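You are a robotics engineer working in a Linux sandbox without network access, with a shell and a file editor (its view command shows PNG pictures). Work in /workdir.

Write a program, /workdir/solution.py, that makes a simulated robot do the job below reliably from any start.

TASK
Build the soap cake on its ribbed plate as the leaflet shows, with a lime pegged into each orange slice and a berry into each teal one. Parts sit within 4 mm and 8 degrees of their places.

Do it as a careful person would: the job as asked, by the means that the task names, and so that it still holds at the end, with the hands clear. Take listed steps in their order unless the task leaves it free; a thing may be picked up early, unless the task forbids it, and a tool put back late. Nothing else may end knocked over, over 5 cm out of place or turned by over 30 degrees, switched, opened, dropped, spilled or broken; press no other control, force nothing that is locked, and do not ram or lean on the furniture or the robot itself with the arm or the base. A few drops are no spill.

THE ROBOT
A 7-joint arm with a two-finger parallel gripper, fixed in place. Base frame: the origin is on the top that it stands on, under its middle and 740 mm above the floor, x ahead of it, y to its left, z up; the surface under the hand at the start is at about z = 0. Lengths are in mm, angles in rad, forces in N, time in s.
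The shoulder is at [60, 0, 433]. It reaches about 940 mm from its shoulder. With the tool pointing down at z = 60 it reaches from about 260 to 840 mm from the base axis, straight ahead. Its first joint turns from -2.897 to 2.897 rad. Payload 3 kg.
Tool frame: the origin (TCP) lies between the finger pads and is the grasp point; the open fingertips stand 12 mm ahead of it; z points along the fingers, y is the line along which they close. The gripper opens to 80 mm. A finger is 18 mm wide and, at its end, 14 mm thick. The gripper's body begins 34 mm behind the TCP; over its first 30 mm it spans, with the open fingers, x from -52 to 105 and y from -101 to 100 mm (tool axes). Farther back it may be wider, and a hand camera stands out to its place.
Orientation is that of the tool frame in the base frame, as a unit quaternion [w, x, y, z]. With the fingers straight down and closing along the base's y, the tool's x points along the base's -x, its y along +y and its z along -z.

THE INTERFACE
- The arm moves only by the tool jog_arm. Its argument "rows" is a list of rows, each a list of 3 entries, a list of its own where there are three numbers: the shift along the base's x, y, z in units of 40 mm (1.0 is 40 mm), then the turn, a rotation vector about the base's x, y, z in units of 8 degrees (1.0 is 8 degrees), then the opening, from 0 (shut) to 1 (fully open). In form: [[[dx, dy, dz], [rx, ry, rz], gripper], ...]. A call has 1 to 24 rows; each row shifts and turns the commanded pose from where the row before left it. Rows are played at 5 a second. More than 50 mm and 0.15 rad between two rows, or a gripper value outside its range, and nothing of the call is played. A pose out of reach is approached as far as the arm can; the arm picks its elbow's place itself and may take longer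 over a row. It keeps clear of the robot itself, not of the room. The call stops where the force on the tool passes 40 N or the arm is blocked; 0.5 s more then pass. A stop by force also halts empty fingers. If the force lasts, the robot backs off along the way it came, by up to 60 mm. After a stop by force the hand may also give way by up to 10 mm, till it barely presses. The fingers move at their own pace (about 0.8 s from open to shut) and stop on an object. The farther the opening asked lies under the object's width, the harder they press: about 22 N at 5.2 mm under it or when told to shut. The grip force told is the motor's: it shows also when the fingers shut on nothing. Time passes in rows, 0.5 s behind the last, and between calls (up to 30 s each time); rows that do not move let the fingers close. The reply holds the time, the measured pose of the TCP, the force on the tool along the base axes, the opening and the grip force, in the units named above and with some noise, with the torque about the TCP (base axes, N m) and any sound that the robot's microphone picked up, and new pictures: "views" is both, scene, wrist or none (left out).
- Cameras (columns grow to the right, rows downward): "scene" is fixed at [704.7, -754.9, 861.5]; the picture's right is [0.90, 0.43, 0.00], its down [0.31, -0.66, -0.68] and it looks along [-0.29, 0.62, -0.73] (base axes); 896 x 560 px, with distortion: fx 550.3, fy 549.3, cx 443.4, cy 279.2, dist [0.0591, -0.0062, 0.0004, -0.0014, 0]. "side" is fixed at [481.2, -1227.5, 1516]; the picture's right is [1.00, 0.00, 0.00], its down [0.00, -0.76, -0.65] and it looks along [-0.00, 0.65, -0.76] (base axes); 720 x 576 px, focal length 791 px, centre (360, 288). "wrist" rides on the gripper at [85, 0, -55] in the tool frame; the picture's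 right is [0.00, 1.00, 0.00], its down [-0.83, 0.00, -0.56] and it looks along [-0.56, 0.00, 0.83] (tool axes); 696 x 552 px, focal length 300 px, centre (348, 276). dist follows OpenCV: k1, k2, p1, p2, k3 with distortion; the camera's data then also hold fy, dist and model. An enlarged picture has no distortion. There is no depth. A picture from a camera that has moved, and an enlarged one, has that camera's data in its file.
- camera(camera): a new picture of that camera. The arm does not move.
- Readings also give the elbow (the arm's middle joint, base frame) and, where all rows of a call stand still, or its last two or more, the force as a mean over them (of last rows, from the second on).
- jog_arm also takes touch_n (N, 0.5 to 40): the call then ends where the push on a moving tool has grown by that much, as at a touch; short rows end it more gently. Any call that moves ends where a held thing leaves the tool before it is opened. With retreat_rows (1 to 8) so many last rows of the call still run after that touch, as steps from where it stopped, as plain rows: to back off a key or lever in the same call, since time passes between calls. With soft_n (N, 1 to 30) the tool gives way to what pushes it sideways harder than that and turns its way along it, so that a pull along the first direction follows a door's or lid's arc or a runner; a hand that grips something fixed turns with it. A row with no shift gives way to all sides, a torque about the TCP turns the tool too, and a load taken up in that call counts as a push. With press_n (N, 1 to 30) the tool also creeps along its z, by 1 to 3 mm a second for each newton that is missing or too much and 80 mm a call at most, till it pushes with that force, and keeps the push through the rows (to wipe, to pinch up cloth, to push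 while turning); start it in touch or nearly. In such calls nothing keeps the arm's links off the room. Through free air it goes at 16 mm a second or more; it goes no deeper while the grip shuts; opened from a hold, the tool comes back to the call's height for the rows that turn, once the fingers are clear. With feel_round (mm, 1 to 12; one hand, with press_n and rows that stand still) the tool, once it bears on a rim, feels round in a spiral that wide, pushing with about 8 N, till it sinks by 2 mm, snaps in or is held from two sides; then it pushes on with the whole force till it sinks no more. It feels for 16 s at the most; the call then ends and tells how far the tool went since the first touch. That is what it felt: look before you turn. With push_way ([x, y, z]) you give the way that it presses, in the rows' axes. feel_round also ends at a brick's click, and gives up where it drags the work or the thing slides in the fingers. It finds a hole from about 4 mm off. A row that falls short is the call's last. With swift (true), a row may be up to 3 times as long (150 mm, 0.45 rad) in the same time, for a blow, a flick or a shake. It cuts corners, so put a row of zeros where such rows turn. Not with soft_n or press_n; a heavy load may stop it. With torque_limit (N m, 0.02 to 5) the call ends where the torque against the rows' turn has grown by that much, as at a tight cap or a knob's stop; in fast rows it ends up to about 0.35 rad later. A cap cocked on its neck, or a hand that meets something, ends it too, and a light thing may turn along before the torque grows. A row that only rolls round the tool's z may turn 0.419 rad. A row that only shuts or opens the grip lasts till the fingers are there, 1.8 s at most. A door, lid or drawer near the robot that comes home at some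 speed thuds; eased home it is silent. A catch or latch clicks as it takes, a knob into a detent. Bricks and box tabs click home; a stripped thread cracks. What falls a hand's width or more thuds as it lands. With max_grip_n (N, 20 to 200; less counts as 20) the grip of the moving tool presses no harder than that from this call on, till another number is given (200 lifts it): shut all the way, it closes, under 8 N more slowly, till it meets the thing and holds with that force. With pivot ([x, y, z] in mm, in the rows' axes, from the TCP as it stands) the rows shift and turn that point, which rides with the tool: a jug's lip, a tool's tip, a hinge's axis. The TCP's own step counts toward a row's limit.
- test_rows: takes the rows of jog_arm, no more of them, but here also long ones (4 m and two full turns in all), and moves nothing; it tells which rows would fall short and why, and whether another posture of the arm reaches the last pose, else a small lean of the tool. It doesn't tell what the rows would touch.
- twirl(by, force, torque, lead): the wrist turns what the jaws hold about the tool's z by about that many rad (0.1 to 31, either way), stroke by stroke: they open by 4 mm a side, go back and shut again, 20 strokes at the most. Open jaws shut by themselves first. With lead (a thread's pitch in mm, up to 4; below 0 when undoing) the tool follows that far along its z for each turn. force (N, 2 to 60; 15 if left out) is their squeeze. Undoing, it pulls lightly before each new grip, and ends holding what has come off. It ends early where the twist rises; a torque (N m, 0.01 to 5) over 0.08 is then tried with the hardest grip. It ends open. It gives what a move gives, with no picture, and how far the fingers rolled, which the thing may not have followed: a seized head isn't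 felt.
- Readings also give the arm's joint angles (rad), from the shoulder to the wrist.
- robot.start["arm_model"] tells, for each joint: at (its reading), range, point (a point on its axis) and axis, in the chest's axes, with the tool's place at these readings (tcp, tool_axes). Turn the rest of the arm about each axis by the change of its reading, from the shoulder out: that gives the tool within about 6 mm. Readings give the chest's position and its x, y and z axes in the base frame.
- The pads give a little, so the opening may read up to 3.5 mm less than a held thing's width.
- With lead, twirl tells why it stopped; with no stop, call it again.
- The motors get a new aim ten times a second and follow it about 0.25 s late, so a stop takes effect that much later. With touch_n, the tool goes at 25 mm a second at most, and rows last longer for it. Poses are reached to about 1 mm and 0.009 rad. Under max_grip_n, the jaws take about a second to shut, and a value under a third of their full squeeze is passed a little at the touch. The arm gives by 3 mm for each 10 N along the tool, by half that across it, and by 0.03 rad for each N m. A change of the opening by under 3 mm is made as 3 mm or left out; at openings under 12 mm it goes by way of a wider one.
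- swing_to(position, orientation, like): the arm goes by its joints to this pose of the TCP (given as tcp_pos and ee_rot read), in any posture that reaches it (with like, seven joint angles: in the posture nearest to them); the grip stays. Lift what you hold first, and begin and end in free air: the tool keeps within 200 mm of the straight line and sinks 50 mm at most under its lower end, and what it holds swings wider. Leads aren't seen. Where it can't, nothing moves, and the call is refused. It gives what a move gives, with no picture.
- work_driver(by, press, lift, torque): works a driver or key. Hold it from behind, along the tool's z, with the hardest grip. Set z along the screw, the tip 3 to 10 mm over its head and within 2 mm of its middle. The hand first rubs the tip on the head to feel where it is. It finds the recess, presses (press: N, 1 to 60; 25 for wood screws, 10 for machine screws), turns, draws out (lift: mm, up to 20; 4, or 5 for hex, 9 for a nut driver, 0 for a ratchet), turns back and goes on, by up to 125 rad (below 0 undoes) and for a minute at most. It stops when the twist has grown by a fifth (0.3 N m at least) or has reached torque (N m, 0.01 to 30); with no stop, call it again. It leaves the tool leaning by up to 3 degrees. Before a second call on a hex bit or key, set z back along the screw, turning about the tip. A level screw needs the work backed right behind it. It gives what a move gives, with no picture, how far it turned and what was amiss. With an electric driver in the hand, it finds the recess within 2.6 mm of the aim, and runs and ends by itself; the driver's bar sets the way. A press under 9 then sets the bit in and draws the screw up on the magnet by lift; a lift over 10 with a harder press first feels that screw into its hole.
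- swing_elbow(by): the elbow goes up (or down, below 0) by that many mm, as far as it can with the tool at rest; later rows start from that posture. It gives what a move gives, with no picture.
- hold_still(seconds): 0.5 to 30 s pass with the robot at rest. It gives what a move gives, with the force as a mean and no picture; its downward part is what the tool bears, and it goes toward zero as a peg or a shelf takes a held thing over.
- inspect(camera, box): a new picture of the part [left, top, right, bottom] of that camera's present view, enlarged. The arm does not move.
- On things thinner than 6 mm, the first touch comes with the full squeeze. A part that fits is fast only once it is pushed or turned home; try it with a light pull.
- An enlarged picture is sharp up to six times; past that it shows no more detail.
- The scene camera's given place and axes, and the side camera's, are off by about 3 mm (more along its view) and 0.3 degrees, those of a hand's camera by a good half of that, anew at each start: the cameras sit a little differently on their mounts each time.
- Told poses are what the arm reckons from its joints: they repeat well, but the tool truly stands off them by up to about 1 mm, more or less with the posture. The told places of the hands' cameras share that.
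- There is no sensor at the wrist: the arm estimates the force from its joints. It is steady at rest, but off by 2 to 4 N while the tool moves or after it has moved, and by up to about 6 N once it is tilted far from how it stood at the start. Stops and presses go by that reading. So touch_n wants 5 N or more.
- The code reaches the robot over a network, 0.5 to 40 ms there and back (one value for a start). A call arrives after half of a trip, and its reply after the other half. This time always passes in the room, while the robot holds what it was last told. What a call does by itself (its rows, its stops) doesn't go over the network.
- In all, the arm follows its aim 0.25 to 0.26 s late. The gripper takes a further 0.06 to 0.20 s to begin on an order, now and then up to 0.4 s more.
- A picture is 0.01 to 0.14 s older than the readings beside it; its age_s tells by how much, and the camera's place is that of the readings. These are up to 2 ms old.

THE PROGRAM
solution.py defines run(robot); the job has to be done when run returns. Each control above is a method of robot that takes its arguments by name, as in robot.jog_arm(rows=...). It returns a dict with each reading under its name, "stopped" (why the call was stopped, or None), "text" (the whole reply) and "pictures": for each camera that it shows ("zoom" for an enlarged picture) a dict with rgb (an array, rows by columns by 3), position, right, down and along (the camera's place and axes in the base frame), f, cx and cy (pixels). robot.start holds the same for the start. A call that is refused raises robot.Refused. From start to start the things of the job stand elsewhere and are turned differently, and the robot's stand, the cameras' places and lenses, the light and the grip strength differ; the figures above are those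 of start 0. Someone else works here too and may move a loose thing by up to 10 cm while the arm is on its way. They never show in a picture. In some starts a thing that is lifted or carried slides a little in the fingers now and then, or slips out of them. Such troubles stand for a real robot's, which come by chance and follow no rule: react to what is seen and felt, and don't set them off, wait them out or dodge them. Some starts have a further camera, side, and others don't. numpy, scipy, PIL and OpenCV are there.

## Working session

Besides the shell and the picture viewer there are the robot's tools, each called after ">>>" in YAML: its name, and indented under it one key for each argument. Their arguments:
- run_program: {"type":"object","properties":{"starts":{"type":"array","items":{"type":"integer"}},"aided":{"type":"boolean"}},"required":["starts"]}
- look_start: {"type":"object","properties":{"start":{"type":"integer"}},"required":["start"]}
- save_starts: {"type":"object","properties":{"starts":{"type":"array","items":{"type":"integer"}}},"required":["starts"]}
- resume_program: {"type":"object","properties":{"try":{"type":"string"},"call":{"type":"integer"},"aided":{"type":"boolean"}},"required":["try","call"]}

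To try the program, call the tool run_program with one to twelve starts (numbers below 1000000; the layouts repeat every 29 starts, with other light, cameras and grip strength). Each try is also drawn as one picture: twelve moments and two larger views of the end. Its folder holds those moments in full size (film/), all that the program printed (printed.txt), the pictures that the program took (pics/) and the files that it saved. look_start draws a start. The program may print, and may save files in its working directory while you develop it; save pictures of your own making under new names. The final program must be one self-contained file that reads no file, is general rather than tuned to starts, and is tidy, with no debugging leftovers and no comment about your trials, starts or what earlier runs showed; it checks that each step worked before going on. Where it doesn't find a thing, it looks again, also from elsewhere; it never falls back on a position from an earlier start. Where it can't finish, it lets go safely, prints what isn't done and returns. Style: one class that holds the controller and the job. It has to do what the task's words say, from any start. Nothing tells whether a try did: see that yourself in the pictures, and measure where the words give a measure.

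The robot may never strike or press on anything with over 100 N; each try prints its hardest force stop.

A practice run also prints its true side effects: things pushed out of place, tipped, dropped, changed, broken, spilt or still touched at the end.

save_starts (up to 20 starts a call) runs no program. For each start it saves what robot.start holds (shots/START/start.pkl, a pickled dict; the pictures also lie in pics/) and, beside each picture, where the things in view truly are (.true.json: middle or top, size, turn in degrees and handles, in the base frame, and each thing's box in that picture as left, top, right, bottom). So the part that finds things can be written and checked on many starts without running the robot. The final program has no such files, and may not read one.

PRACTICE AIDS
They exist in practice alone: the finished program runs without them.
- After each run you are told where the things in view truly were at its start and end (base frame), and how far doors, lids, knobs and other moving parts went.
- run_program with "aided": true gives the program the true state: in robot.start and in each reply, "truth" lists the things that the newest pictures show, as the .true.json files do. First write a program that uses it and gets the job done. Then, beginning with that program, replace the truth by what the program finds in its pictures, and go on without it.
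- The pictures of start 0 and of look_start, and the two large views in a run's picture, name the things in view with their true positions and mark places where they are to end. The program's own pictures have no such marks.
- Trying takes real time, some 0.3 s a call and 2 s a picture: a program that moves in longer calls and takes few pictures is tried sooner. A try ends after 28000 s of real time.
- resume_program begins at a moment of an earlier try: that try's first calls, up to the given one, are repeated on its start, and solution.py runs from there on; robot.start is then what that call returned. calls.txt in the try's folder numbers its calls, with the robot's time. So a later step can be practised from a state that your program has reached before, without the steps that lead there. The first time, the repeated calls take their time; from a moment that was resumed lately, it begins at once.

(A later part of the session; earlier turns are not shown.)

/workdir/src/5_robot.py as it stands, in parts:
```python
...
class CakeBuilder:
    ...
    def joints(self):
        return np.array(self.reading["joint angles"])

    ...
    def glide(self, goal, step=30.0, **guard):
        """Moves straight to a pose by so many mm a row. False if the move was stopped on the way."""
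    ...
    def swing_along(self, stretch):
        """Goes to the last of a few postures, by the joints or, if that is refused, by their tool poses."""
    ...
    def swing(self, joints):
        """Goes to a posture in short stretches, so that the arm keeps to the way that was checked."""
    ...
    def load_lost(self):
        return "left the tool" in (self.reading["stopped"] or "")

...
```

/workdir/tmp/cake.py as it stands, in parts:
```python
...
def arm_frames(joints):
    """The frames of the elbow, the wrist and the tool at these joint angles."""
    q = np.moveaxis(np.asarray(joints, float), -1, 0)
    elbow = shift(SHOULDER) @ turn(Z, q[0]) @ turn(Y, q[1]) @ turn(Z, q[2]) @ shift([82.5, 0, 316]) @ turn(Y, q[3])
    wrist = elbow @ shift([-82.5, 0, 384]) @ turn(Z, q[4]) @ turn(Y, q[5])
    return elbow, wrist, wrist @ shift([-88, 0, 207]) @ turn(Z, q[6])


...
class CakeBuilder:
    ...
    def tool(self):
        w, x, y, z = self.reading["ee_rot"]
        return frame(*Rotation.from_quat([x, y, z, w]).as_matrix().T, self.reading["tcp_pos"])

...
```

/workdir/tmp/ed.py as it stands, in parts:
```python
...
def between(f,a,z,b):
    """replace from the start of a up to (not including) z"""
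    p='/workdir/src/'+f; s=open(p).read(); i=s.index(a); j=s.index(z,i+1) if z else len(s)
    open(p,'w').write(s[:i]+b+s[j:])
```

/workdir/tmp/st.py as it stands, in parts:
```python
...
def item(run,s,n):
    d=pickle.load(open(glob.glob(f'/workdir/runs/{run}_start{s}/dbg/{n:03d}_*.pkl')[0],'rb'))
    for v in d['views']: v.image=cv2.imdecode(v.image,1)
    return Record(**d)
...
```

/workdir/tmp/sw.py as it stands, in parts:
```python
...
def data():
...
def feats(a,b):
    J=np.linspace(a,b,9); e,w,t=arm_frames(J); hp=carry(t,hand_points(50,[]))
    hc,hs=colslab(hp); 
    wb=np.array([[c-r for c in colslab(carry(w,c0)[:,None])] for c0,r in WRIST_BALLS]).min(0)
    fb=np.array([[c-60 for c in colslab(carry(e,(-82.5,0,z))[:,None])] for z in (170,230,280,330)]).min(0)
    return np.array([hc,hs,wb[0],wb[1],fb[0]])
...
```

```bash
cd /workdir; cat > solution.py <<'E'
import numpy as np
def run(robot):
    r=robot.start
    print(r['tcp_pos'],r['ee_rot'],r['joint angles'],r['width'])
    g=0.0
    def rows(v,n=4): return [[(np.array(v)/n/40).tolist(),[0,0,0],g]]*n
    for v in [(0,0,6),(20,-5,48),(0,0,48),(48,0,48),(48,0,20)]:
        print(v,robot.test_rows(rows=rows(v))['text'][:500])
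    for v in [(0,0,6),(20,-5,42),(0,0,30),(30,0,30),(30,0,30),(0,0,30)]:
        print('T',v,robot.test_rows(rows=rows(v))['text'][:500])
        r=robot.jog_arm(rows=rows(v)); print(v,r['tcp_pos'],r['joint angles'],r['text'][:300].replace('\n',' | '))
E
```

```text
(no output)
```

>>> resume_program:
  try: "031_start180"
  call: 565

```text
start 180: the program ran to its end; ended at 742 s after 17 calls; force stops 0; side effects: sc topper0 is still touched; picture: runs/032_start180/film.png
truly, at the start (base frame, mm): lemongrass soap slice middle [567.0, 413.0, 20.0], turned 52.0 degrees; pegged soap lime middle [207.0, -4.0, 13.0], turned 139.0 degrees; mint soap slice middle [546.0, 255.0, 29.0], turned 171.0 degrees; soap berry middle [221.0, -170.0, 26.0], turned 18.0 degrees; lemongrass soap slice middle [732.0, 181.0, 29.0], turned 135.0 degrees; pegged soap lime middle [222.0, 52.0, 16.0], turned 52.0 degrees; mint soap slice middle [665.0, 374.0, 29.0], turned 135.0 degrees; soap berry middle [431.0, -60.0, 26.0], turned -37.0 degrees; lemongrass soap slice middle [883.0, 216.0, 29.0], turned 79.0 degrees; pegged soap lime middle [496.0, -129.0, 25.0], turned 0.0 degrees; mint soap slice middle [558.0, -63.0, 29.0], turned 115.0 degrees; soap berry middle [380.0, -240.0, 26.0], turned -91.0 degrees; lemongrass soap slice middle [603.0, 182.0, 29.0], turned 135.0 degrees; pegged soap lime middle [419.0, -101.0, 29.0], turned -135.0 degrees; mint soap slice middle [817.0, 150.0, 29.0], turned 116.0 degrees; soap berry middle [445.0, -168.0, 26.0], turned 2.0 degrees
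truly, at the end (base frame, mm): lemongrass soap slice middle [505.0, 126.0, 45.0], turned 45.0 degrees; pegged soap lime middle [287.0, -10.0, 181.0], turned 139.0 degrees; mint soap slice middle [521.0, 86.0, 45.0], turned 0.0 degrees; soap berry middle [222.0, -171.0, 26.0], turned 18.0 degrees; lemongrass soap slice middle [425.0, 125.0, 45.0], turned 135.0 degrees; pegged soap lime middle [506.0, 44.0, 69.0], turned 45.0 degrees; mint soap slice middle [409.0, 86.0, 45.0], turned -180.0 degrees; soap berry middle [431.0, -61.0, 26.0], turned -37.0 degrees; lemongrass soap slice middle [504.0, 46.0, 45.0], turned -45.0 degrees; pegged soap lime middle [507.0, 128.0, 69.0], turned -45.0 degrees; mint soap slice middle [466.0, 30.0, 45.0], turned -90.0 degrees; soap berry middle [381.0, -241.0, 26.0], turned -91.0 degrees; lemongrass soap slice middle [425.0, 46.0, 45.0], turned -135.0 degrees; pegged soap lime middle [424.0, 44.0, 69.0], turned 135.0 degrees; mint soap slice middle [465.0, 142.0, 45.0], turned 90.0 degrees; soap berry middle [446.0, -169.0, 26.0], turned 2.0 degrees
_pos: [216.6, -0.3, 31.2] | ee_rot: [-0.227, 0.154, 0.956, -0.107] | force: [0.9, -0.6, 1.2] | moment: [0.26, -0.1, -0.06] | width: 29.8 | gripper_force: 21.8 | joint angles: [-0.171, 0.639, -0.009, 2.831, -1.019, 0.25, 1.196] | elbow: [310.9, -44.0, 638.1] | joints allow a turn about the tool's z of: [
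T (20, -5, 42) every row is in reach
(20, -5, 42) [235.8, -5.0, 73.9] [-0.333, 0.431, 0.169, 2.904, -0.803, 0.394, 0.986] t: 736.3 | tcp_pos: [235.8, -5.0, 73.9] | ee_rot: [-0.227, 0.154, 0.956, -0.107] | force: [1.2, -0.7, 0.4] | moment: [0.28, -0.01, -0.12] | width: 29.8 | gripper_force: 21.4 | joint angles: [-0.333, 0.431, 0.169, 2.904, -0.803, 0.394, 0.986] | elbow: [258.9, -54.2, 686.0] | joints allow a turn about the tool's z of: 
T (0, 0, 30) every row is in reach
(0, 0, 30) [235.2, -5.4, 103.5] [-0.417, 0.281, 0.29, 2.972, -0.642, 0.459, 0.859] t: 737.6 | tcp_pos: [235.2, -5.4, 103.5] | ee_rot: [-0.227, 0.154, 0.956, -0.107] | force: [1.5, -1.3, 1.2] | moment: [0.32, -0.06, -0.05] | width: 29.8 | gripper_force: 21.6 | joint angles: [-0.417, 0.281, 0.29, 2.972, -0.642, 0.459, 0.859] | elbow: [218.9, -45.1, 715.1] | joints allow a turn about the tool's z of: 
T (30, 0, 30) every row is in reach
(30, 0, 30) [265.9, -5.2, 133.6] [-0.475, 0.148, 0.438, 2.944, -0.384, 0.588, 0.67] t: 739.0 | tcp_pos: [265.9, -5.2, 133.6] | ee_rot: [-0.227, 0.154, 0.956, -0.107] | force: [1.2, -1.1, 1.1] | moment: [0.21, -0.14, -0.07] | width: 29.8 | gripper_force: 21.0 | joint angles: [-0.475, 0.148, 0.438, 2.944, -0.384, 0.588, 0.67] | elbow: [183.0, -24.1, 735.1] | joints allow a turn about the tool's z of: 
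T (30, 0, 30) every row is in reach
(30, 0, 30) [295.7, -4.9, 163.8] [-0.471, 0.045, 0.49, 2.889, -0.222, 0.719, 0.548] t: 740.4 | tcp_pos: [295.7, -4.9, 163.8] | ee_rot: [-0.226, 0.153, 0.956, -0.107] | force: [0.7, -1.4, 1.2] | moment: [0.36, -0.15, -0.03] | width: 29.8 | gripper_force: 21.9 | joint angles: [-0.471, 0.045, 0.49, 2.889, -0.222, 0.719, 0.548] | elbow: [155.0, -5.1, 745.1] | joints allow a turn about the tool's z of: [
T (0, 0, 30) every row is in reach
(0, 0, 30) [295.2, -4.9, 193.7] [-0.443, -0.096, 0.506, 2.904, -0.091, 0.819, 0.447] t: 741.8 | tcp_pos: [295.2, -4.9, 193.7] | ee_rot: [-0.226, 0.153, 0.956, -0.107] | force: [0.1, -1.3, 0.1] | moment: [0.31, -0.04, -0.03] | width: 29.8 | gripper_force: 21.9 | joint angles: [-0.443, -0.096, 0.506, 2.904, -0.091, 0.819, 0.447] | elbow: [115.0, 18.0, 754.0] | joints allow a turn about the tool's z of:
```

```bash
cd /workdir; head -c 1500 runs/032_start180/printed.txt; echo; python tmp/lg.py 031 180 -a 709 747 | cut -c1-200; cd tmp; python - <<'E'
from st import *
for n in (109,110,111): 
    d=item('031',180,n); print(n,d.views[0].tool[:3,3])
E
grep -n -B2 -A3 "^\[-0.17\|^\[-0.1[0-9]*, 0.6" ../runs/031_start180/swings.txt | head -20; ls ../runs/031_start180/pics | sed -n '1,3p'
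```

```text
[214.5, 0.9, 25.8] [-0.228, 0.152, 0.956, -0.106] [-0.155, 0.665, -0.021, 2.82, -1.035, 0.236, 1.213] 29.8
(0, 0, 6) every row is in reach
(20, -5, 48) every row is in reach
(0, 0, 48) would fall short: row 1, 2, 3, 4 (row 1: the arm would meet the robot's body; short by 8.0 mm and 0.0 rad; no clear posture reaches the last pose from here; it does with the tool turned by [-0.227, 0.087, 0.105] rad about the base axes)
(48, 0, 48) every row is in reach
(48, 0, 20) every row is in reach
T (0, 0, 6) every row is in reach
(0, 0, 6) [216.6, -0.3, 31.2] [-0.171, 0.639, -0.009, 2.831, -1.019, 0.25, 1.196] t: 734.9 | tcp_pos: [216.6, -0.3, 31.2] | ee_rot: [-0.227, 0.154, 0.956, -0.107] | force: [0.9, -0.6, 1.2] | moment: [0.26, -0.1, -0.06] | width: 29.8 | gripper_force: 21.8 | joint angles: [-0.171, 0.639, -0.009, 2.831, -1.019, 0.25, 1.196] | elbow: [310.9, -44.0, 638.1] | joints allow a turn about the tool's z of: [
T (20, -5, 42) every row is in reach
(20, -5, 42) [235.8, -5.0, 73.9] [-0.333, 0.431, 0.169, 2.904, -0.803, 0.394, 0.986] t: 736.3 | tcp_pos: [235.8, -5.0, 73.9] | ee_rot: [-0.227, 0.154, 0.956, -0.107] | force: [1.2, -0.7, 0.4] | moment: [0.28, -0.01, -0.12] | width: 29.8 | gripper_force: 21.4 | joint angles: [-0.333, 0.431, 0.169, 2.904, -0.803, 0.394, 0.986] | elbow: [258.9, -54.2, 686.0] | joints allow a turn about the tool's z of: 
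T (0, 0, 30) every row is in reach
(0, 0, 30) [235.2, -5.4, 103.5] [-0.417, 0.281, 0.29, 2.972, -0.642, 0.459, 0.859] t: 737.6 | tcp_p
 709 fit confirm lime #107 d [ 0.4 -0.5 0.1] r [-0.6 -0.4 0.2] sup 1.05
 709 PICK lime [206.3 -4.5 13.7] t127 h-42 cost 8.5 w31/45 [215. 0. 26.] lean 29 cam 24 sl -16 way [20. -5.] -> [570. 302. 18.] t94 l58 20s #108 call 553
 722 REFUSED swing_to it found no way there; nothing moved [-0.53, 0.4, 0.44, 2.65, -0.26, 0.66, 0.74] [-1.06, 0.35, 0.84, 2.96, -0.92, 0.64, 1.02]
 726 fit reach_for lime #109 d [ 1.2 -0. -0.1] r [-0. -0. -1.9] sup 0.85
 734 descend to 0.0 short 0.1 err [-0.2 -0.2] 0.1deg F [ 1.5 -0.7 1.6]
 735 closed 29.4 19.7
 738 fit check_load lime #110 d [-1.2 -1.6 3.3] r [10.7 14.3 1.2] sup 0.83
 740 stopped swing_to the force on the tool passed its limit at 59 N (the readings are from after the stop); the commanded pose is now the measured one [-3.3, 1.6, 2.2]
 742 REFUSED swing_to it found no way there; nothing moved [-0.48, 0.61, 0.22, 2.73, -1.02, 0.41, 1.1] [-0.42, 0.66, 0.16, 2.8, -1.22, 0.38, 1.32]
 746 fit check_load lime #111 d [ 7.5 0.5 -6.6] r [-4.3 21.2 -6.3] sup 0.83
 746 ### Setback: the force on the tool passed its limit at 59 N (the readings are from after the stop); the commanded pose is now the measured one.
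 747 stopped swing_to the force on the tool passed its limit at 63 N (the readings are from after the stop); the commanded pose is now the measured one [-3.0, 3.4, 2.4]
109 [235.88  -4.71 114.92]
110 [215.76  -0.92  30.73]
111 [216.75  -0.6   31.53]
000_scene.json
000_scene.png
000_side.json
```

```bash
cd /workdir/tmp; cat > sw3.py <<'E'
from sw import *
A,R=data()
ends=np.r_[A[:,0],A[:,2]]
print('accepted with q6<x',[(x,(ends[:,5]<x).sum()) for x in (0.2,0,-.1,-.2,-.3,-.4,-.5)])
print('accepted with q4>x',[(x,(ends[:,3]>x).sum()) for x in (2.7,2.8,2.85,2.9,2.95,3.0)])
def f1(q):
    return feats(q,q)[:,0]
seen=[]
print('accepted, q6<-.2')
for q in ends[ends[:,5]<-.2]:
    if any(np.abs(q-s).max()<.3 for s in seen): continue
    seen.append(q); print(q,f1(q).round())
print('refused')
seen=[]
for v,run,t,_ in R:
    v=np.array(v)
    if any(np.abs(v-s).max()<.35 for s in seen): continue
    seen.append(v); F=feats(*v)
    print(run[:3],run[9:],t,v[0],v[1],F.min(1).round(),F.argmin(1)[[0,2,4]])
E
python sw3.py | sed 's/  */ /g' | cut -c1-170 | head -90
```

```text
accepted with q6<x [(0.2, np.int64(1781)), (0, np.int64(474)), (-0.1, np.int64(239)), (-0.2, np.int64(168)), (-0.3, np.int64(114)), (-0.4, np.int64(89)), (-0.5, np.int64(
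accepted with q4>x [(2.7, np.int64(3746)), (2.8, np.int64(2064)), (2.85, np.int64(1556)), (2.9, np.int64(1118)), (2.95, np.int64(514)), (3.0, np.int64(27))]
accepted, q6<-.2
[ 0.17 0.79 -0.36 2.07 -0.45 -0.2 -2.36] [422. 430. 299. 331. 257.]
[-1.02 1.08 0.94 2.56 0.09 -0.23 1.44] [234. 243. 148. 176. 161.]
[ 0.71 0.78 -0.97 2.73 -2.08 -0.46 1.31] [ 26. 50. 79. 154. 128.]
[-1.5 1.56 1.63 2.42 2.86 -0.56 -2.12] [141. 293. 171. 347. 201.]
[-1.06 0.77 0.89 2.52 0.54 -0.35 1.73] [262. 305. 160. 217. 181.]
[-1.52 0.29 1.65 2.41 2.15 -0.26 -1.19] [213. 339. 200. 408. 202.]
[-2.41 0.71 1.07 2.73 2.19 -0.46 -2.02] [ 12. 48. 84. 157. 131.]
[-2.08 0.56 0.97 2.36 2.85 -0.57 -1.71] [124. 155. 186. 261. 210.]
[ 1.7 1.48 -1.64 2.41 -2.86 -0.57 2.06] [131. 296. 174. 349. 202.]
[-1.48 0.8 0.91 2.71 0.2 -0.36 1.72] [196. 222. 109. 143. 131.]
[ 1.2 0.56 -0.9 2.23 -2.68 -0.56 0.8 ] [173. 228. 227. 313. 231.]
[ 0.96 0.57 -0.64 2.53 -1.1 -0.31 0.81] [235. 205. 137. 210. 179.]
[-0.37 0.56 0.13 2.49 -0.43 -0.27 -3.21] [294. 336. 186. 254. 188.]
[ 0.18 0.45 -0.11 2.77 -0.1 -0.35 -2.96] [226. 255. 109. 196. 115.]
[ 2. 1.29 -0.87 2.81 0.06 -0.42 -1.28] [118. 109. 38. 51. 65.]
[ 0.17 0.68 -0.96 2.79 -1.95 -0.54 1.8 ] [ 7. 35. 63. 148. 115.]
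[-0.59 0.24 -0.25 2.81 -1.75 -0.21 1.53] [ 88. 124. 54. 192. 112.]
[ 0.06 0.52 0.15 2.02 2.86 -0.57 -1.81] [240. 282. 277. 369. 263.]
[-0.04 0.62 0.61 2.28 2.17 -0.53 -1. ] [189. 201. 229. 258. 224.]
[-0.76 0.51 0.75 2.58 1.65 -0.27 0.87] [166. 205. 127. 239. 169.]
[-0.85 0.61 0.78 2.75 1.98 -0.36 1.11] [ 69. 82. 69. 155. 123.]
[-0.85 0.26 1.13 2.24 2.88 -0.57 -1.46] [195. 300. 222. 406. 231.]
[ 0.37 0.76 0.02 2.16 -0.07 -0.27 0.2 ] [396. 351. 288. 271. 242.]
[-0.93 0.44 0.57 2.83 1.19 -0.22 -0.84] [ 95. 91. 31. 170. 100.]
[-1.31 0.71 1.09 2.07 2.85 -0.57 -2.35] [253. 292. 267. 374. 257.]
[-0.18 0.77 0.56 1.95 2.85 -0.58 -1.88] [242. 241. 287. 329. 274.]
[ 0.58 0.72 -0.72 2.8 -2. -0.29 -1.01] [ 11. 21. 43. 111. 96.]
[ 1.11 0.48 -0.52 2.78 -1.93 -0.46 -1.22] [ 81. 22. 52. 138. 113.]
[-0.55 0.59 0.6 2.66 2.27 -0.49 -2.42] [ 18. 74. 90. 170. 147.]
[-0.54 0.81 1. 2.78 2.03 -0.51 -1.44] [ 15. 28. 65. 140. 114.]
[-0.42 0.58 0.76 2.78 1.21 -0.45 -1.2 ] [110. 122. 43. 165. 113.]
[-0.31 0.36 0.52 2.78 0.39 -0.42 -0.96] [198. 246. 104. 217. 118.]
[ 0.04 0.4 0.09 2.83 -0.84 -0.33 -0.89] [126. 134. 53. 177. 100.]
[-0.69 0.6 0.77 2.63 1.56 -0.44 -1.05] [140. 152. 99. 205. 156.]
[ 1.17 0.96 -0.62 2.22 0.3 -0.4 0.67] [356. 341. 264. 211. 234.]
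[ 0.85 1.32 -1.73 2.39 -2.85 -0.57 1.9 ] [133. 282. 179. 362. 205.]
[ 1.03 0.88 -1.28 2.57 -1.75 -0.3 0.33] [145. 179. 145. 264. 171.]
[ 0.18 0.64 -0.75 2.76 -2.22 -0.47 -1.06] [ 27. 19. 58. 141. 118.]
[ 0.72 1.67 -1.69 2.45 -2.32 -0.57 2.06] [177. 236. 183. 305. 195.]
[ 1.18 0.71 -0.96 2.77 -1.94 -0.53 1.63] [ 10. 59. 66. 158. 117.]
[-0.69 0.53 0.29 2.63 -0.23 -0.21 -0.52] [224. 218. 153. 205. 155.]
[ 0.01 0.79 0.25 2.17 -0.55 -0.27 -3.23] [371. 344. 262. 265. 241.]
[ 1.63 0.42 -0.32 2.8 -0.1 -0.22 -2.5 ] [184. 107. 105. 148. 110.]
[-0.4 0.63 1.02 2.78 1.94 -0.23 -0.6 ] [ 37. 46. 69. 150. 118.]
[-0.43 0.67 0.95 2.77 1.99 -0.53 -1.8 ] [ 8. 66. 69. 164. 118.]
[-0.61 0.59 0.94 2.81 0.96 -0.25 -2.01] [108. 124. 48. 174. 109.]
[ 1.48 0.48 -0.89 2.74 -2.15 -0.34 -1.62] [ 77. 45. 94. 157. 130.]
[ 0.37 1.2 -0.96 2.42 -1.8 -0.27 1.79] [135. 72. 160. 133. 193.]
[-1.22 0.87 1.11 2.78 1.98 -0.54 -1.21] [ 21. 53. 74. 159. 117.]
[-0.89 0.76 1.03 2.76 2.16 -0.45 -1.39] [ 15. 46. 68. 158. 122.]
[-1.91 0.41 0.52 2.33 2.16 -0.48 -2.08] [209. 223. 223. 310. 217.]
[ 1.42 0.84 -1.14 2.78 -1.96 -0.53 1.11] [ 23. 55. 75. 163. 118.]
[ 2.26 1.06 -1.38 2.89 -0.45 -0.23 -1.19] [138. 208. 61. 173. 87.]
[ 0.49 0.44 -0.12 2.34 1.78 -0.25 -0.6 ] [241. 304. 206. 275. 214.]
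[ 0.85 0.45 -0.56 2.46 -1.76 -0.2 -0.18] [183. 200. 171. 270. 194.]
[-0.49 0.27 0.79 2.39 1.85 -0.22 -1.83] [269. 317. 208. 344. 206.]
[-1.68 0.72 1.02 2.78 1.94 -0.53 -1.52] [ 17. 19. 68. 139. 118.]
[-1.2 0.64 0.92 2.73 2.1 -0.49 -1.78] [ 17. 60. 90. 163. 132.]
[ 0.4 0.43 -0.36 2.89 -1.97 -0.24 -0.91] [ 10. 27. 12. 138. 77.]
[ 0.46 0.83 -1.16 2.76 -1.86 -0.51 0.83] [ 36. 48. 77. 157. 123.]
refused
026 119 817 [-0.12 -0.28 0.28 2.9 0.81 1.08 0.35] [-0.14 -0.89 0.19 2.89 0.58 1.64 0.66] [ 26. 187. 66. 300. 85.] [8 0 0]
026 119 825 [ 1.55 0.45 -1.12 2.67 0.35 1.12 1.12] [ 2.38 1.13 -1.76 2.56 0.24 0.87 1.35] [ 98. 148. 166. 262. 147.] [0 0 0]
026 120 525 [ 1.82 0.9 -1.8 2.81 0.18 1.17 -0.18] [ 2.49 1.21 -2.65 2.96 0.15 1.56 -1.12] [ 15. 226. 83. 331. 68.] [8 8 8]
026 120 796 [-1.13 0.78 1.04 2.75 2.13 -0.46 -1.34] [-1.86 1.08 1.74 2.85 0.91 0.57 0.01] [ 20. 54. 65. 160. 99.] [0 5 8]
026 120 802 [-1.47 1.72 1.61 2.38 2.71 -0.56 -2.05] [-2.6 1.37 2.44 2.96 -0.3 1.6 1.35] [ 11. 293. 81. 332. 68.] [8 8 8]
026 122 93 [-2.04 1.38 2.23 2.75 -0.76 1.76 -2.33] [-1.99 1.05 1.52 2.93 -1.34 1.17 -2.31] [121. 174. 33. 262. 77.] [0 8 8]
026 122 660 [-0.9 0.77 1.03 2.76 2.14 -0.45 -1.37] [-0.47 -0.11 0.58 2.63 1.49 0.08 -0.34] [ 16. 47. 69. 158. 122.] [0 0 0]
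026 123 357 [-1.91 0.4 0.52 2.33 2.16 -0.48 -2.08] [-0.95 0.48 -0.11 2.46 1.2 -0.16 -1.88] [208. 222. 162. 206. 193.] [0 8 8]
026 123 363 [-1.5 0.56 0.45 2.33 1.57 -0.4 -2.39] [ 0.01 0.55 -0.73 2.6 0.24 0.16 -1.68] [224. 177. 165. 188. 163.] [8 4 8]
026 123 370 [-1. 0.66 0.31 2.13 2.15 -0.57 -3.65] [-1.08 0.42 0.26 2.37 1.66 -0.2 -2.21] [220. 183. 197. 252. 209.] [2 8 8]
026 123 376 [-1.03 0.45 0.16 2.2 2.32 -0.21 -2.92] [-1.16 0.18 0.22 2.62 1.16 0.17 -0.78] [226. 212. 133. 247. 158.] [8 8 8]
026 123 380 [-1.93 0.56 0.94 2.23 2.52 -0.36 -2.38] [-1.25 -0.06 0.17 2.87 0.67 0.54 0.66] [124. 152. 82. 247. 94.] [8 8 8]
026 123 532 [-1.41 0.4 0.73 2.89 -1.78 0.27 -0.51] [-2.14 -0.45 1.65 2.8 -2.14 -0.53 0.16] [ 38. 73. 15. 176. 86.] [8 0 0]
026 123 537 [-2.15 -0.4 1.67 2.79 -2.2 -0.5 0.22] [-1.53 -0.03 0.85 2.77 -1.18 -0.22 0.14] [ 38. 141. 80. 248. 116.] [0 4 0]
026 123 542 [-1.41 -0.03 0.74 2.78 -1.14 -0.21 0.1 ] [-0.91 0.33 0.04 2.76 -0.16 0.07 0.07] [170. 137. 87. 200. 119.] [0 0 0]
026 123 571 [-1.59 1.46 2.28 2.82 -0.65 1.84 0.88] [-1.48 1.2 1.77 2.89 -1.07 1.43 0.91] [ 41. 178. 56. 298. 88.] [0 8 8]
026 123 575 [-1.54 0.99 1.85 2.91 -0.95 1.26 0.81] [-1.37 0.93 1.26 2.96 -1.48 1.03 0.93] [ 33. 77. 8. 180. 64.] [8 8 8]
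026 123 585 [-1.41 0.24 1.7 3.03 -0.62 0.5 0.47] [-1.15 0.34 1.35 2.95 -0.98 0.45 -0.84] [ 48. 103. 33. 212. 48.] [0 0 0]
026 127 707 [-0.52 0.55 0.82 2.78 2.19 -0.38 1.3 ] [-0.15 0.26 0.47 2.78 1.29 -0.05 1.4 ] [ 46. 67. 56. 163. 118.] [0 5 0]
026 129 722 [ 1.34 0.76 -1.08 2.75 -2.1 -0.46 1.24] [ 2.08 1.04 -1.77 2.85 -0.89 0.54 -0.07] [ 22. 56. 67. 163. 99.] [0 5 8]
026 129 728 [ 1.67 1.73 -1.66 2.4 -2.56 -0.57 1.84] [ 2.81 1.32 -2.46 2.95 0.32 1.54 -1.37] [ 21. 286. 82. 326. 71.] [8 8 8]
026 130 692 [ 0.23 0.72 -0.98 2.75 -2.07 -0.5 1.57] [ 1.13 0.95 -1.83 2.84 -0.92 0.54 0.4 ] [ 17. 36. 68. 144. 102.] [0 4 8]
026 130 699 [ 0.72 1.68 -1.68 2.45 -2.33 -0.57 2.06] [ 1.12 0.82 -1.84 2.84 -1.12 0.54 0.54] [173. 232. 70. 277. 102.] [8 8 8]
026 130 704 [ 0.72 1.68 -1.68 2.45 -2.33 -0.57 2.06] [ 0.53 0.86 -0.84 2.61 -1.45 -0.11 0.3 ] [102. 66. 90. 155. 156.] [7 8 8]
026 130 710 [ 0.56 0.98 -0.82 2.38 -2.3 -0.22 1.26] [ 0.33 0.05 -0. 2.76 -0.57 0.35 -1.46] [105. 84. 113. 172. 124.] [0 5 8]
026 130 717 [ 0.8 0.44 -0.5 2.42 -1.9 -0.19 -0.06] [ 0.43 0.32 -0.16 2.67 -0.88 0.17 -1.18] [175. 194. 116. 222. 147.] [8 8 8]Exception ignored on flushing sys.stdout:
BrokenPipeError: [Errno 32] Broken pipe
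```

```bash
cd /workdir; awk '$2>1000 && $2<1030' runs/031_start192/calls.txt | tr '\n' ';'; cat > solution.py <<'E'
import sys; sys.path.insert(0,'/workdir/tmp')
from cake import *
np.set_printoptions(precision=2,suppress=True,linewidth=200)
def run(robot):
    R=[robot.start]
    J=lambda: np.array(R[0]['joint angles'])
    def go(q):
        T=arm_frames(q)[2]; x,y,z,w=Rotation.from_matrix(T[:3,:3]).as_quat()
        try: R[0]=robot.swing_to(position=T[:3,3].tolist(),orientation=[w,x,y,z],like=q.tolist()); return 'ok %.2f'%np.abs(J()-q).max()
        except robot.Refused as e: return 'REF'
    q0=J(); print(q0); goal=np.array([0.93, 0.92, -1.81, 2.84, -0.88, 0.54, 0.34])
    out=[]
    for n in (1,2,4,8):
        res=[]
        for q in np.linspace(q0,goal,n+1)[1:]:
            res.append(go(q))
            if res[-1]=='REF' and n<8: break
        print(n,res,J())
        back=[go(q) for q in np.linspace(J(),q0,5)[1:]]; print(' back',back,J())
    for q in np.linspace(q0,goal,9): print(arm_frames(q)[2][:3,3],end='')
E
```

```text
772 1002.1 s swing_to;773 1003.2 s hold_still;774 1003.2 s inspect;775 1003.3 s test_rows;776 1005.9 s jog_arm;777 1008.4 s jog_arm;778 1009.7 s jog_arm;779 1010.5 s jog_arm;780 1012.4 s jog_arm;781 1013.1 s jog_arm;782 1015.1 s jog_arm;783 1016.1 s hold_still;784 1016.2 s inspect;785 1018.7 s jog_arm;786 1020.2 s jog_arm;787 1021.6 s jog_arm;788 1022.8 s jog_arm;789 1023.8 s hold_still;790 1023.9 s inspect;791 1026.0 s jog_arm;792 1027.1 s jog_arm;793 1028.1 s jog_arm;794 1029.4 s jog_arm;
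```

>>> resume_program:
  try: "031_start192"
  call: 784

```text
start 192: the program ran to its end; ended at 1050 s after 30 calls; force stops 0; side effects: sc topper1 is still touched; picture: runs/033_start192/film.png
truly, at the start (base frame, mm): lemongrass soap slice middle [680.0, 487.0, 24.0], turned -151.0 degrees; pegged soap lime middle [269.0, 117.0, 16.0], turned 103.0 degrees; mint soap slice middle [592.0, 285.0, 29.0], turned 19.0 degrees; soap berry middle [183.0, -149.0, 26.0], turned 116.0 degrees; lemongrass soap slice middle [824.0, 170.0, 29.0], turned -43.0 degrees; pegged soap lime middle [157.0, -124.0, 25.0], turned 130.0 degrees; mint soap slice middle [784.0, 399.0, 24.0], turned -79.0 degrees; soap berry middle [489.0, -139.0, 26.0], turned 139.0 degrees; lemongrass soap slice middle [730.0, 309.0, 29.0], turned 135.0 degrees; pegged soap lime middle [404.0, -31.0, 25.0], turned -153.0 degrees; mint soap slice middle [708.0, 92.0, 29.0], turned 154.0 degrees; soap berry middle [424.0, -226.0, 26.0], turned 28.0 degrees; lemongrass soap slice middle [631.0, 147.0, 29.0], turned -22.0 degrees; pegged soap lime middle [455.0, -159.0, 16.0], turned 93.0 degrees; mint soap slice middle [667.0, 246.0, 29.0], turned 135.0 degrees; soap berry middle [620.0, -40.0, 26.0], turned -98.0 degrees
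truly, at the end (base frame, mm): lemongrass soap slice middle [505.0, 47.0, 45.0], turned -45.0 degrees; pegged soap lime middle [507.0, 46.0, 69.0], turned 45.0 degrees; mint soap slice middle [522.0, 87.0, 45.0], turned 0.0 degrees; soap berry middle [182.0, -150.0, 106.0], turned 116.0 degrees; lemongrass soap slice middle [426.0, 126.0, 45.0], turned 135.0 degrees; pegged soap lime middle [126.0, -108.0, 16.0], turned 68.0 degrees; mint soap slice middle [465.0, 143.0, 45.0], turned 91.0 degrees; soap berry middle [465.0, 146.0, 70.0], turned -133.0 degrees; lemongrass soap slice middle [505.0, 127.0, 45.0], turned 45.0 degrees; pegged soap lime middle [423.0, 46.0, 69.0], turned -46.0 degrees; mint soap slice middle [464.0, 31.0, 48.0], turned -93.0 degrees; soap berry middle [466.0, 29.0, 72.0], turned 23.0 degrees; lemongrass soap slice middle [425.0, 47.0, 45.0], turned -135.0 degrees; pegged soap lime middle [506.0, 129.0, 69.0], turned -44.0 degrees; mint soap slice middle [410.0, 86.0, 45.0], turned -180.0 degrees; soap berry middle [525.0, 87.0, 70.0], turned -65.0 degrees
[ 0.02  0.67 -0.97  2.75 -2.03 -0.46  1.5 ]
1 ['REF'] [ 0.02  0.67 -0.97  2.75 -2.03 -0.46  1.5 ]
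 back ['ok 0.00', 'ok 0.00', 'ok 0.00', 'ok 0.00'] [ 0.02  0.67 -0.97  2.75 -2.03 -0.46  1.49]
2 ['REF'] [ 0.02  0.67 -0.97  2.75 -2.03 -0.46  1.49]
 back ['ok 0.00', 'ok 0.00', 'ok 0.00', 'ok 0.00'] [ 0.02  0.67 -0.97  2.75 -2.03 -0.46  1.49]
4 ['ok 0.03', 'ok 0.02', 'ok 0.02', 'ok 0.03'] [ 0.93  0.94 -1.8   2.84 -0.85  0.53  0.32]
 back ['ok 0.02', 'ok 0.02', 'ok 0.08', 'ok 0.03'] [ 0.02  0.67 -0.96  2.74 -2.06 -0.45  1.53]
8 ['ok 0.05', 'ok 0.08', 'ok 0.06', 'ok 0.02', 'ok 0.04', 'ok 0.02', 'ok 0.02', 'ok 0.04'] [ 0.94  0.9  -1.82  2.84 -0.92  0.56  0.37]
 back ['ok 0.03', 'ok 0.01', 'ok 0.08', 'ok 0.01'] [ 0.02  0.67 -0.96  2.75 -2.04 -0.45  1.5 ]
[ 183.99 -150.34  117.48][ 182.63 -197.65  113.93][ 180.45 -246.69  123.7 ][ 178.07 -293.46  146.71][ 175.58 -334.05  181.38][ 172.57 -365.25  224.71][ 168.37 -384.95  272.67][ 162.34 -392.48  320.61][ 154.28 -388.52  363.99]
```

```bash
cd /workdir; cp -r src src_031; cat tmp/ed.py; cat > /tmp/e1.py <<'E'
import sys; sys.path.insert(0,'/workdir/tmp')
from ed import *
between('5_robot.py','    def swing_along(self, stretch):','    def load_lost(self):','''    def swing(self, joints, splits=3):
        """Goes to a near posture by the joints; a stretch that is refused is halved, and at last taken straight.

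        False if the arm was stopped or has strayed from its way.
        """
        tool = arm_frames(joints)[2]
        x, y, z, w = Rotation.from_matrix(tool[:3, :3]).as_quat()
        try:
            self.reading = self.robot.swing_to(position=tool[:3, 3].tolist(), orientation=[w, x, y, z],
                                               like=joints.tolist())
        except self.robot.Refused:
            if splits:
                return self.swing((self.joints + joints) / 2, splits - 1) and self.swing(joints, splits - 1)
            self.glide(tool, 12)
        return not self.reading["stopped"] and np.abs(self.joints - joints).max() < 0.2

''')
E
python /tmp/e1.py; grep -n "def swing" -A24 src/5_robot.py | tail -14; python tmp/lg.py 031 184 -m 70
```

```text
def sub(f,a,b,n=1):
    p='/workdir/src/'+f; s=open(p).read()
    assert s.count(a)>=1,(f,a[:60]); assert n==0 or s.count(a)==n,(f,s.count(a),a[:60])
    open(p,'w').write(s.replace(a,b))
def between(f,a,z,b):
    """replace from the start of a up to (not including) z"""
    p='/workdir/src/'+f; s=open(p).read(); i=s.index(a); j=s.index(z,i+1) if z else len(s)
    open(p,'w').write(s[:i]+b+s[j:])
58-            if splits:
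59-                return self.swing((self.joints + joints) / 2, splits - 1) and self.swing(joints, splits - 1)
60-            self.glide(tool, 12)
61-        return not self.reading["stopped"] and np.abs(self.joints - joints).max() < 0.2
62-
63-    def load_lost(self):
64-        return "left the tool" in (self.reading["stopped"] or "")
65-
66-    def ground(self, without=()):
67-        """Height map of the furniture and the known parts."""
68-        return with_parts(self.furniture, besides(self.parts, without))
69-
70-    def airspace(self):
71-        """Height map that the travelling arm stays over: it also clears the stand and parts not yet found."""
== 031_start184
   121 REFUSED swing_to it found no way there; nothing moved [1.13, -0.34, -1.02, 2.96, -0.86, 0.44, -1.83] [1.66, -0.56, -1.37, 2.92, -1.08, 0.56, -3.02]
 358 PICK teal [715.1 431.5 29.7] t0 h-178 cost 2.7 w53/79 [715. 430. 47.] lean 22 cam 22 sl 0 -> [410. 86. 25.] t0 l23 1s #53 call 316
   386 fit check_load teal #56 d [-1.7 0.2 0.1] r [ 0.6 -17.3 -1. ] sup 0.61
   386 ### Setback: the teal part slid in the fingers.
   391 fit check_load teal #57 d [ 1.8 -0.2 -0.1] r [-0.5 17.3 1. ] sup 0.80
   391 ### Setback: the teal part slid in the fingers.
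   406 descend [522. 88. 63.] lean 23 cam 23 sl -0 to -0.7 short 1.9 err [ 0.2 -0.3] 0.2deg F [ 2.2 -0.8 0.7] STOP
   409 descend [523. 89. 63.] lean 23 cam 23 sl -0 to -0.7 short 2.8 err [-0.4 -0.1] 0.2deg F [ 0.9 -2.6 1.6] STOP
       (x1 more)
 627 PICK lime [ 217.4 -159.3 25.1] t0 h-66 cost 2.2 w13/39 [ 218. -159. 42.] lean 18 cam 18 sl -0 -> [425. 127. 52.] t0 l18 6s #108 call 527
   649 REFUSED swing_to it found no way there; nothing moved [0.4, 0.75, -1.1, 2.72, -2.01, -0.44, 0.97] [1.24, 0.93, -1.89, 2.83, -0.94, 0.46, -0.17]
   655 REFUSED swing_to it found no way there; nothing moved [0.8, 1.58, -1.74, 2.4, -2.43, -0.56, 1.57] [2.08, 1.11, -2.67, 2.94, 0.13, 1.35, -1.31]
   659 ### Setback: the arm falls short of its way.
   666 hole measure_holes #113 None
 796 PICK berry [188.5 -52.6 25.4] t0 h3 cost 2.7 w20/34 [194. -56. 36.] lean 37 cam 37 sl 0 -> [466. 28. 52.] t0 l38 5s #142 call 658
   824 descend to 0.0 short 42.7 err [ 0.1 -0. ] 0.1deg F [ 1.4 -0.6 0.5] 
   828 SEARCH [189. -52. 9.] {'berry': 1}
   851 rec berry [188.9 -52.8 25.5] t0 h-6 sup 1.03 n3 #144
   851 ### Setback: the fingers missed the berry part.
 851 PICK berry [188.9 -52.8 25.5] t0 h-6 cost 2.9 w20/46 [191. -54. 37.] lean 22 cam -22 sl -0 -> [466. 28. 52.] t0 l23 6s #145 call 697
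   875 SEARCH [189. -53. 9.] {'berry': 1}
   901 rec berry [ 151.5 -145.8 18.5] t90 h136 sup 0.96 n3 #147
   901 ### Setback: the fingers missed the berry part.
 901 PICK berry [ 151.5 -145.8 18.5] t90 h136 cost 6.3 w21/47 [ 154. -145. 26.] lean 30 cam 30 sl -0 way [ -1. -24.] -> [582. 270. 11.] t65 l54 40s #1
   980 rec berry [563.3 279.3 18.7] t91 h60 sup 0.99 n3 #152
 980 PICK berry [563.3 279.3 18.7] t91 h60 cost 3.5 w20/46 [564. 269. 26.] lean 31 cam -31 sl -0 -> [466. 28. 52.] t0 l60 1s #153 call 773
   1010 hole measure_holes #157 None
 1033 PICK cream [ 265.7 -228.7 23.3] t124 h46 cost 6.3 w32/42 [ 262. -233. 29.] lean 64 cam 64 sl 0 -> [466. 86. 70.] t0 l60 2s #168 call 813
   1064 hole measure_holes #172 None
   1074 fit confirm cream #173 d [-0.8 0.3 0.5] r [-0.1 -0.4 1.9] sup 0.34
   1074 SEARCH [466. 86. 70.] {'cream': 1}
   1112 rec cream [288.5 -97. 27.2] t44 h-117 sup 0.26 n3 #174
   1112 rec cream [237.8 -66.5 36. ] t142 h141 sup 0.28 n3 #175
   1112 ### Setback: the cream part is not in its place.
   1133 hole measure_holes #184 None
   1133 SEARCH [466. 86. 65.] {'core': 1, 'cream': 1}
   1191 REFUSED swing_to it found no way there; nothing moved [0.27, -0.27, -0.65, 2.88, -0.54, 0.66, -3.2] [1.03, -0.51, -1.32, 2.96, -1.06, 0.77, -3.21]
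   1196 rec core [466.1 85.1 53.6] t0 h8 sup 0.51 n3 #185
   1196 rec cream [ 63.8 -389.2 5.3] t113 h143 sup 0.15 n3 #186
   1196 rec cream [296.3 -91.9 25. ] t32 h-45 sup 0.26 n5 #187
   1196 SEARCH [648. -98. 0.] {'cream': 1}
   1218 REFUSED swing_to it found no way there; nothing moved [0.27, -0.16, -0.71, 2.62, -0.57, 0.67, -1.09] [0.66, -0.4, -1.26, 2.96, -1.08, 0.48, -1.54]
   1224 REFUSED swing_to it found no way there; nothing moved [0.31, -0.24, -0.84, 3.0, -0.76, 0.32, -1.76] [1.12, -0.59, -1.51, 2.9, -1.22, 0.58, -2.79]
       (x1 more)
   1253 rec cream [332.8 -48. 18.4] t60 h70 sup 0.21 n3 #188
   1253 rec cream [393.7 99.6 53.9] t106 h-68 sup 0.32 n4 #189
   1253 ### Setback: not found yet: cream.
   1253 SEARCH [508. 45. 0.] {'cream': 1}
   1279 REFUSED swing_to it found no way there; nothing moved [0.33, -0.26, -0.71, 2.88, -0.54, 0.65, -3.21] [1.01, -0.49, -1.31, 2.96, -1.04, 0.75, -3.23]
   1299 rec cream [288. -96.9 26.8] t47 h-119 sup 0.28 n3 #190
   1299 rec cream [-117.1 532. 12. ] t14 h-90 sup 0.00 n3 #191
   1299 ### Setback: not found yet: cream.
   1299 SEARCH [708. 241. 0.] {'cream': 1}
   1337 REFUSED swing_to it found no way there; nothing moved [2.09, 0.71, -1.36, 2.78, 0.72, 1.22, 0.59] [2.8, 1.21, -2.03, 2.96, 1.12, 1.39, 0.6]
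   1354 rec cream [398.7 69.3 44.8] t125 h75 sup 0.25 n3 #192
   1354 rec cream [404.4 42.7 31.6] t41 h109 sup 0.17 n3 #193
   1354 ### Setback: not found yet: cream.
   1354 SEARCH [ 308. -151. 0.] {'cream': 1}
   1408 REFUSED swing_to it found no way there; nothing moved [0.79, -0.31, -0.16, 2.89, 0.26, 0.86, -1.55] [1.67, -0.37, 0.45, 2.92, 0.69, 1.0, -0.64]
   1418 REFUSED swing_to it found no way there; nothing moved [-0.46, -0.57, -0.77, 2.93, -0.56, 0.77, -2.19] [-1.43, -0.66, -1.39, 2.94, -1.18, 0.64, -2.9]
   1425 rec cream [429. 145.6 25.6] t60 h167 sup 0.21 n3 #194
   1425 rec cream [-125.7 -118.8 32.3] t138 h1 sup 0.44 n3 #195
   1425 ### Setback: not found yet: cream.
   1425 SEARCH [368. 187. 0.] {'cream': 1}
   1466 rec cream [ 40.1 -391.3 29.5] t52 h23 sup 0.19 n3 #196
   1466 rec cream [ 100. -405.3 20.6] t120 h-74 sup 0.15 n3 #197
   1466 ### Setback: not found yet: cream.
   1466 SEARCH [648. -98. 0.] {'cream': 1}
   1504 rec cream [288.1 -97.2 26.8] t49 h-126 sup 0.24 n3 #198
   1504 rec cream [ 287.9 -111.5 37.6] t110 h-171 sup 0.24 n3 #199
... 70 more; last:    2278 ### The cake is complete.
```

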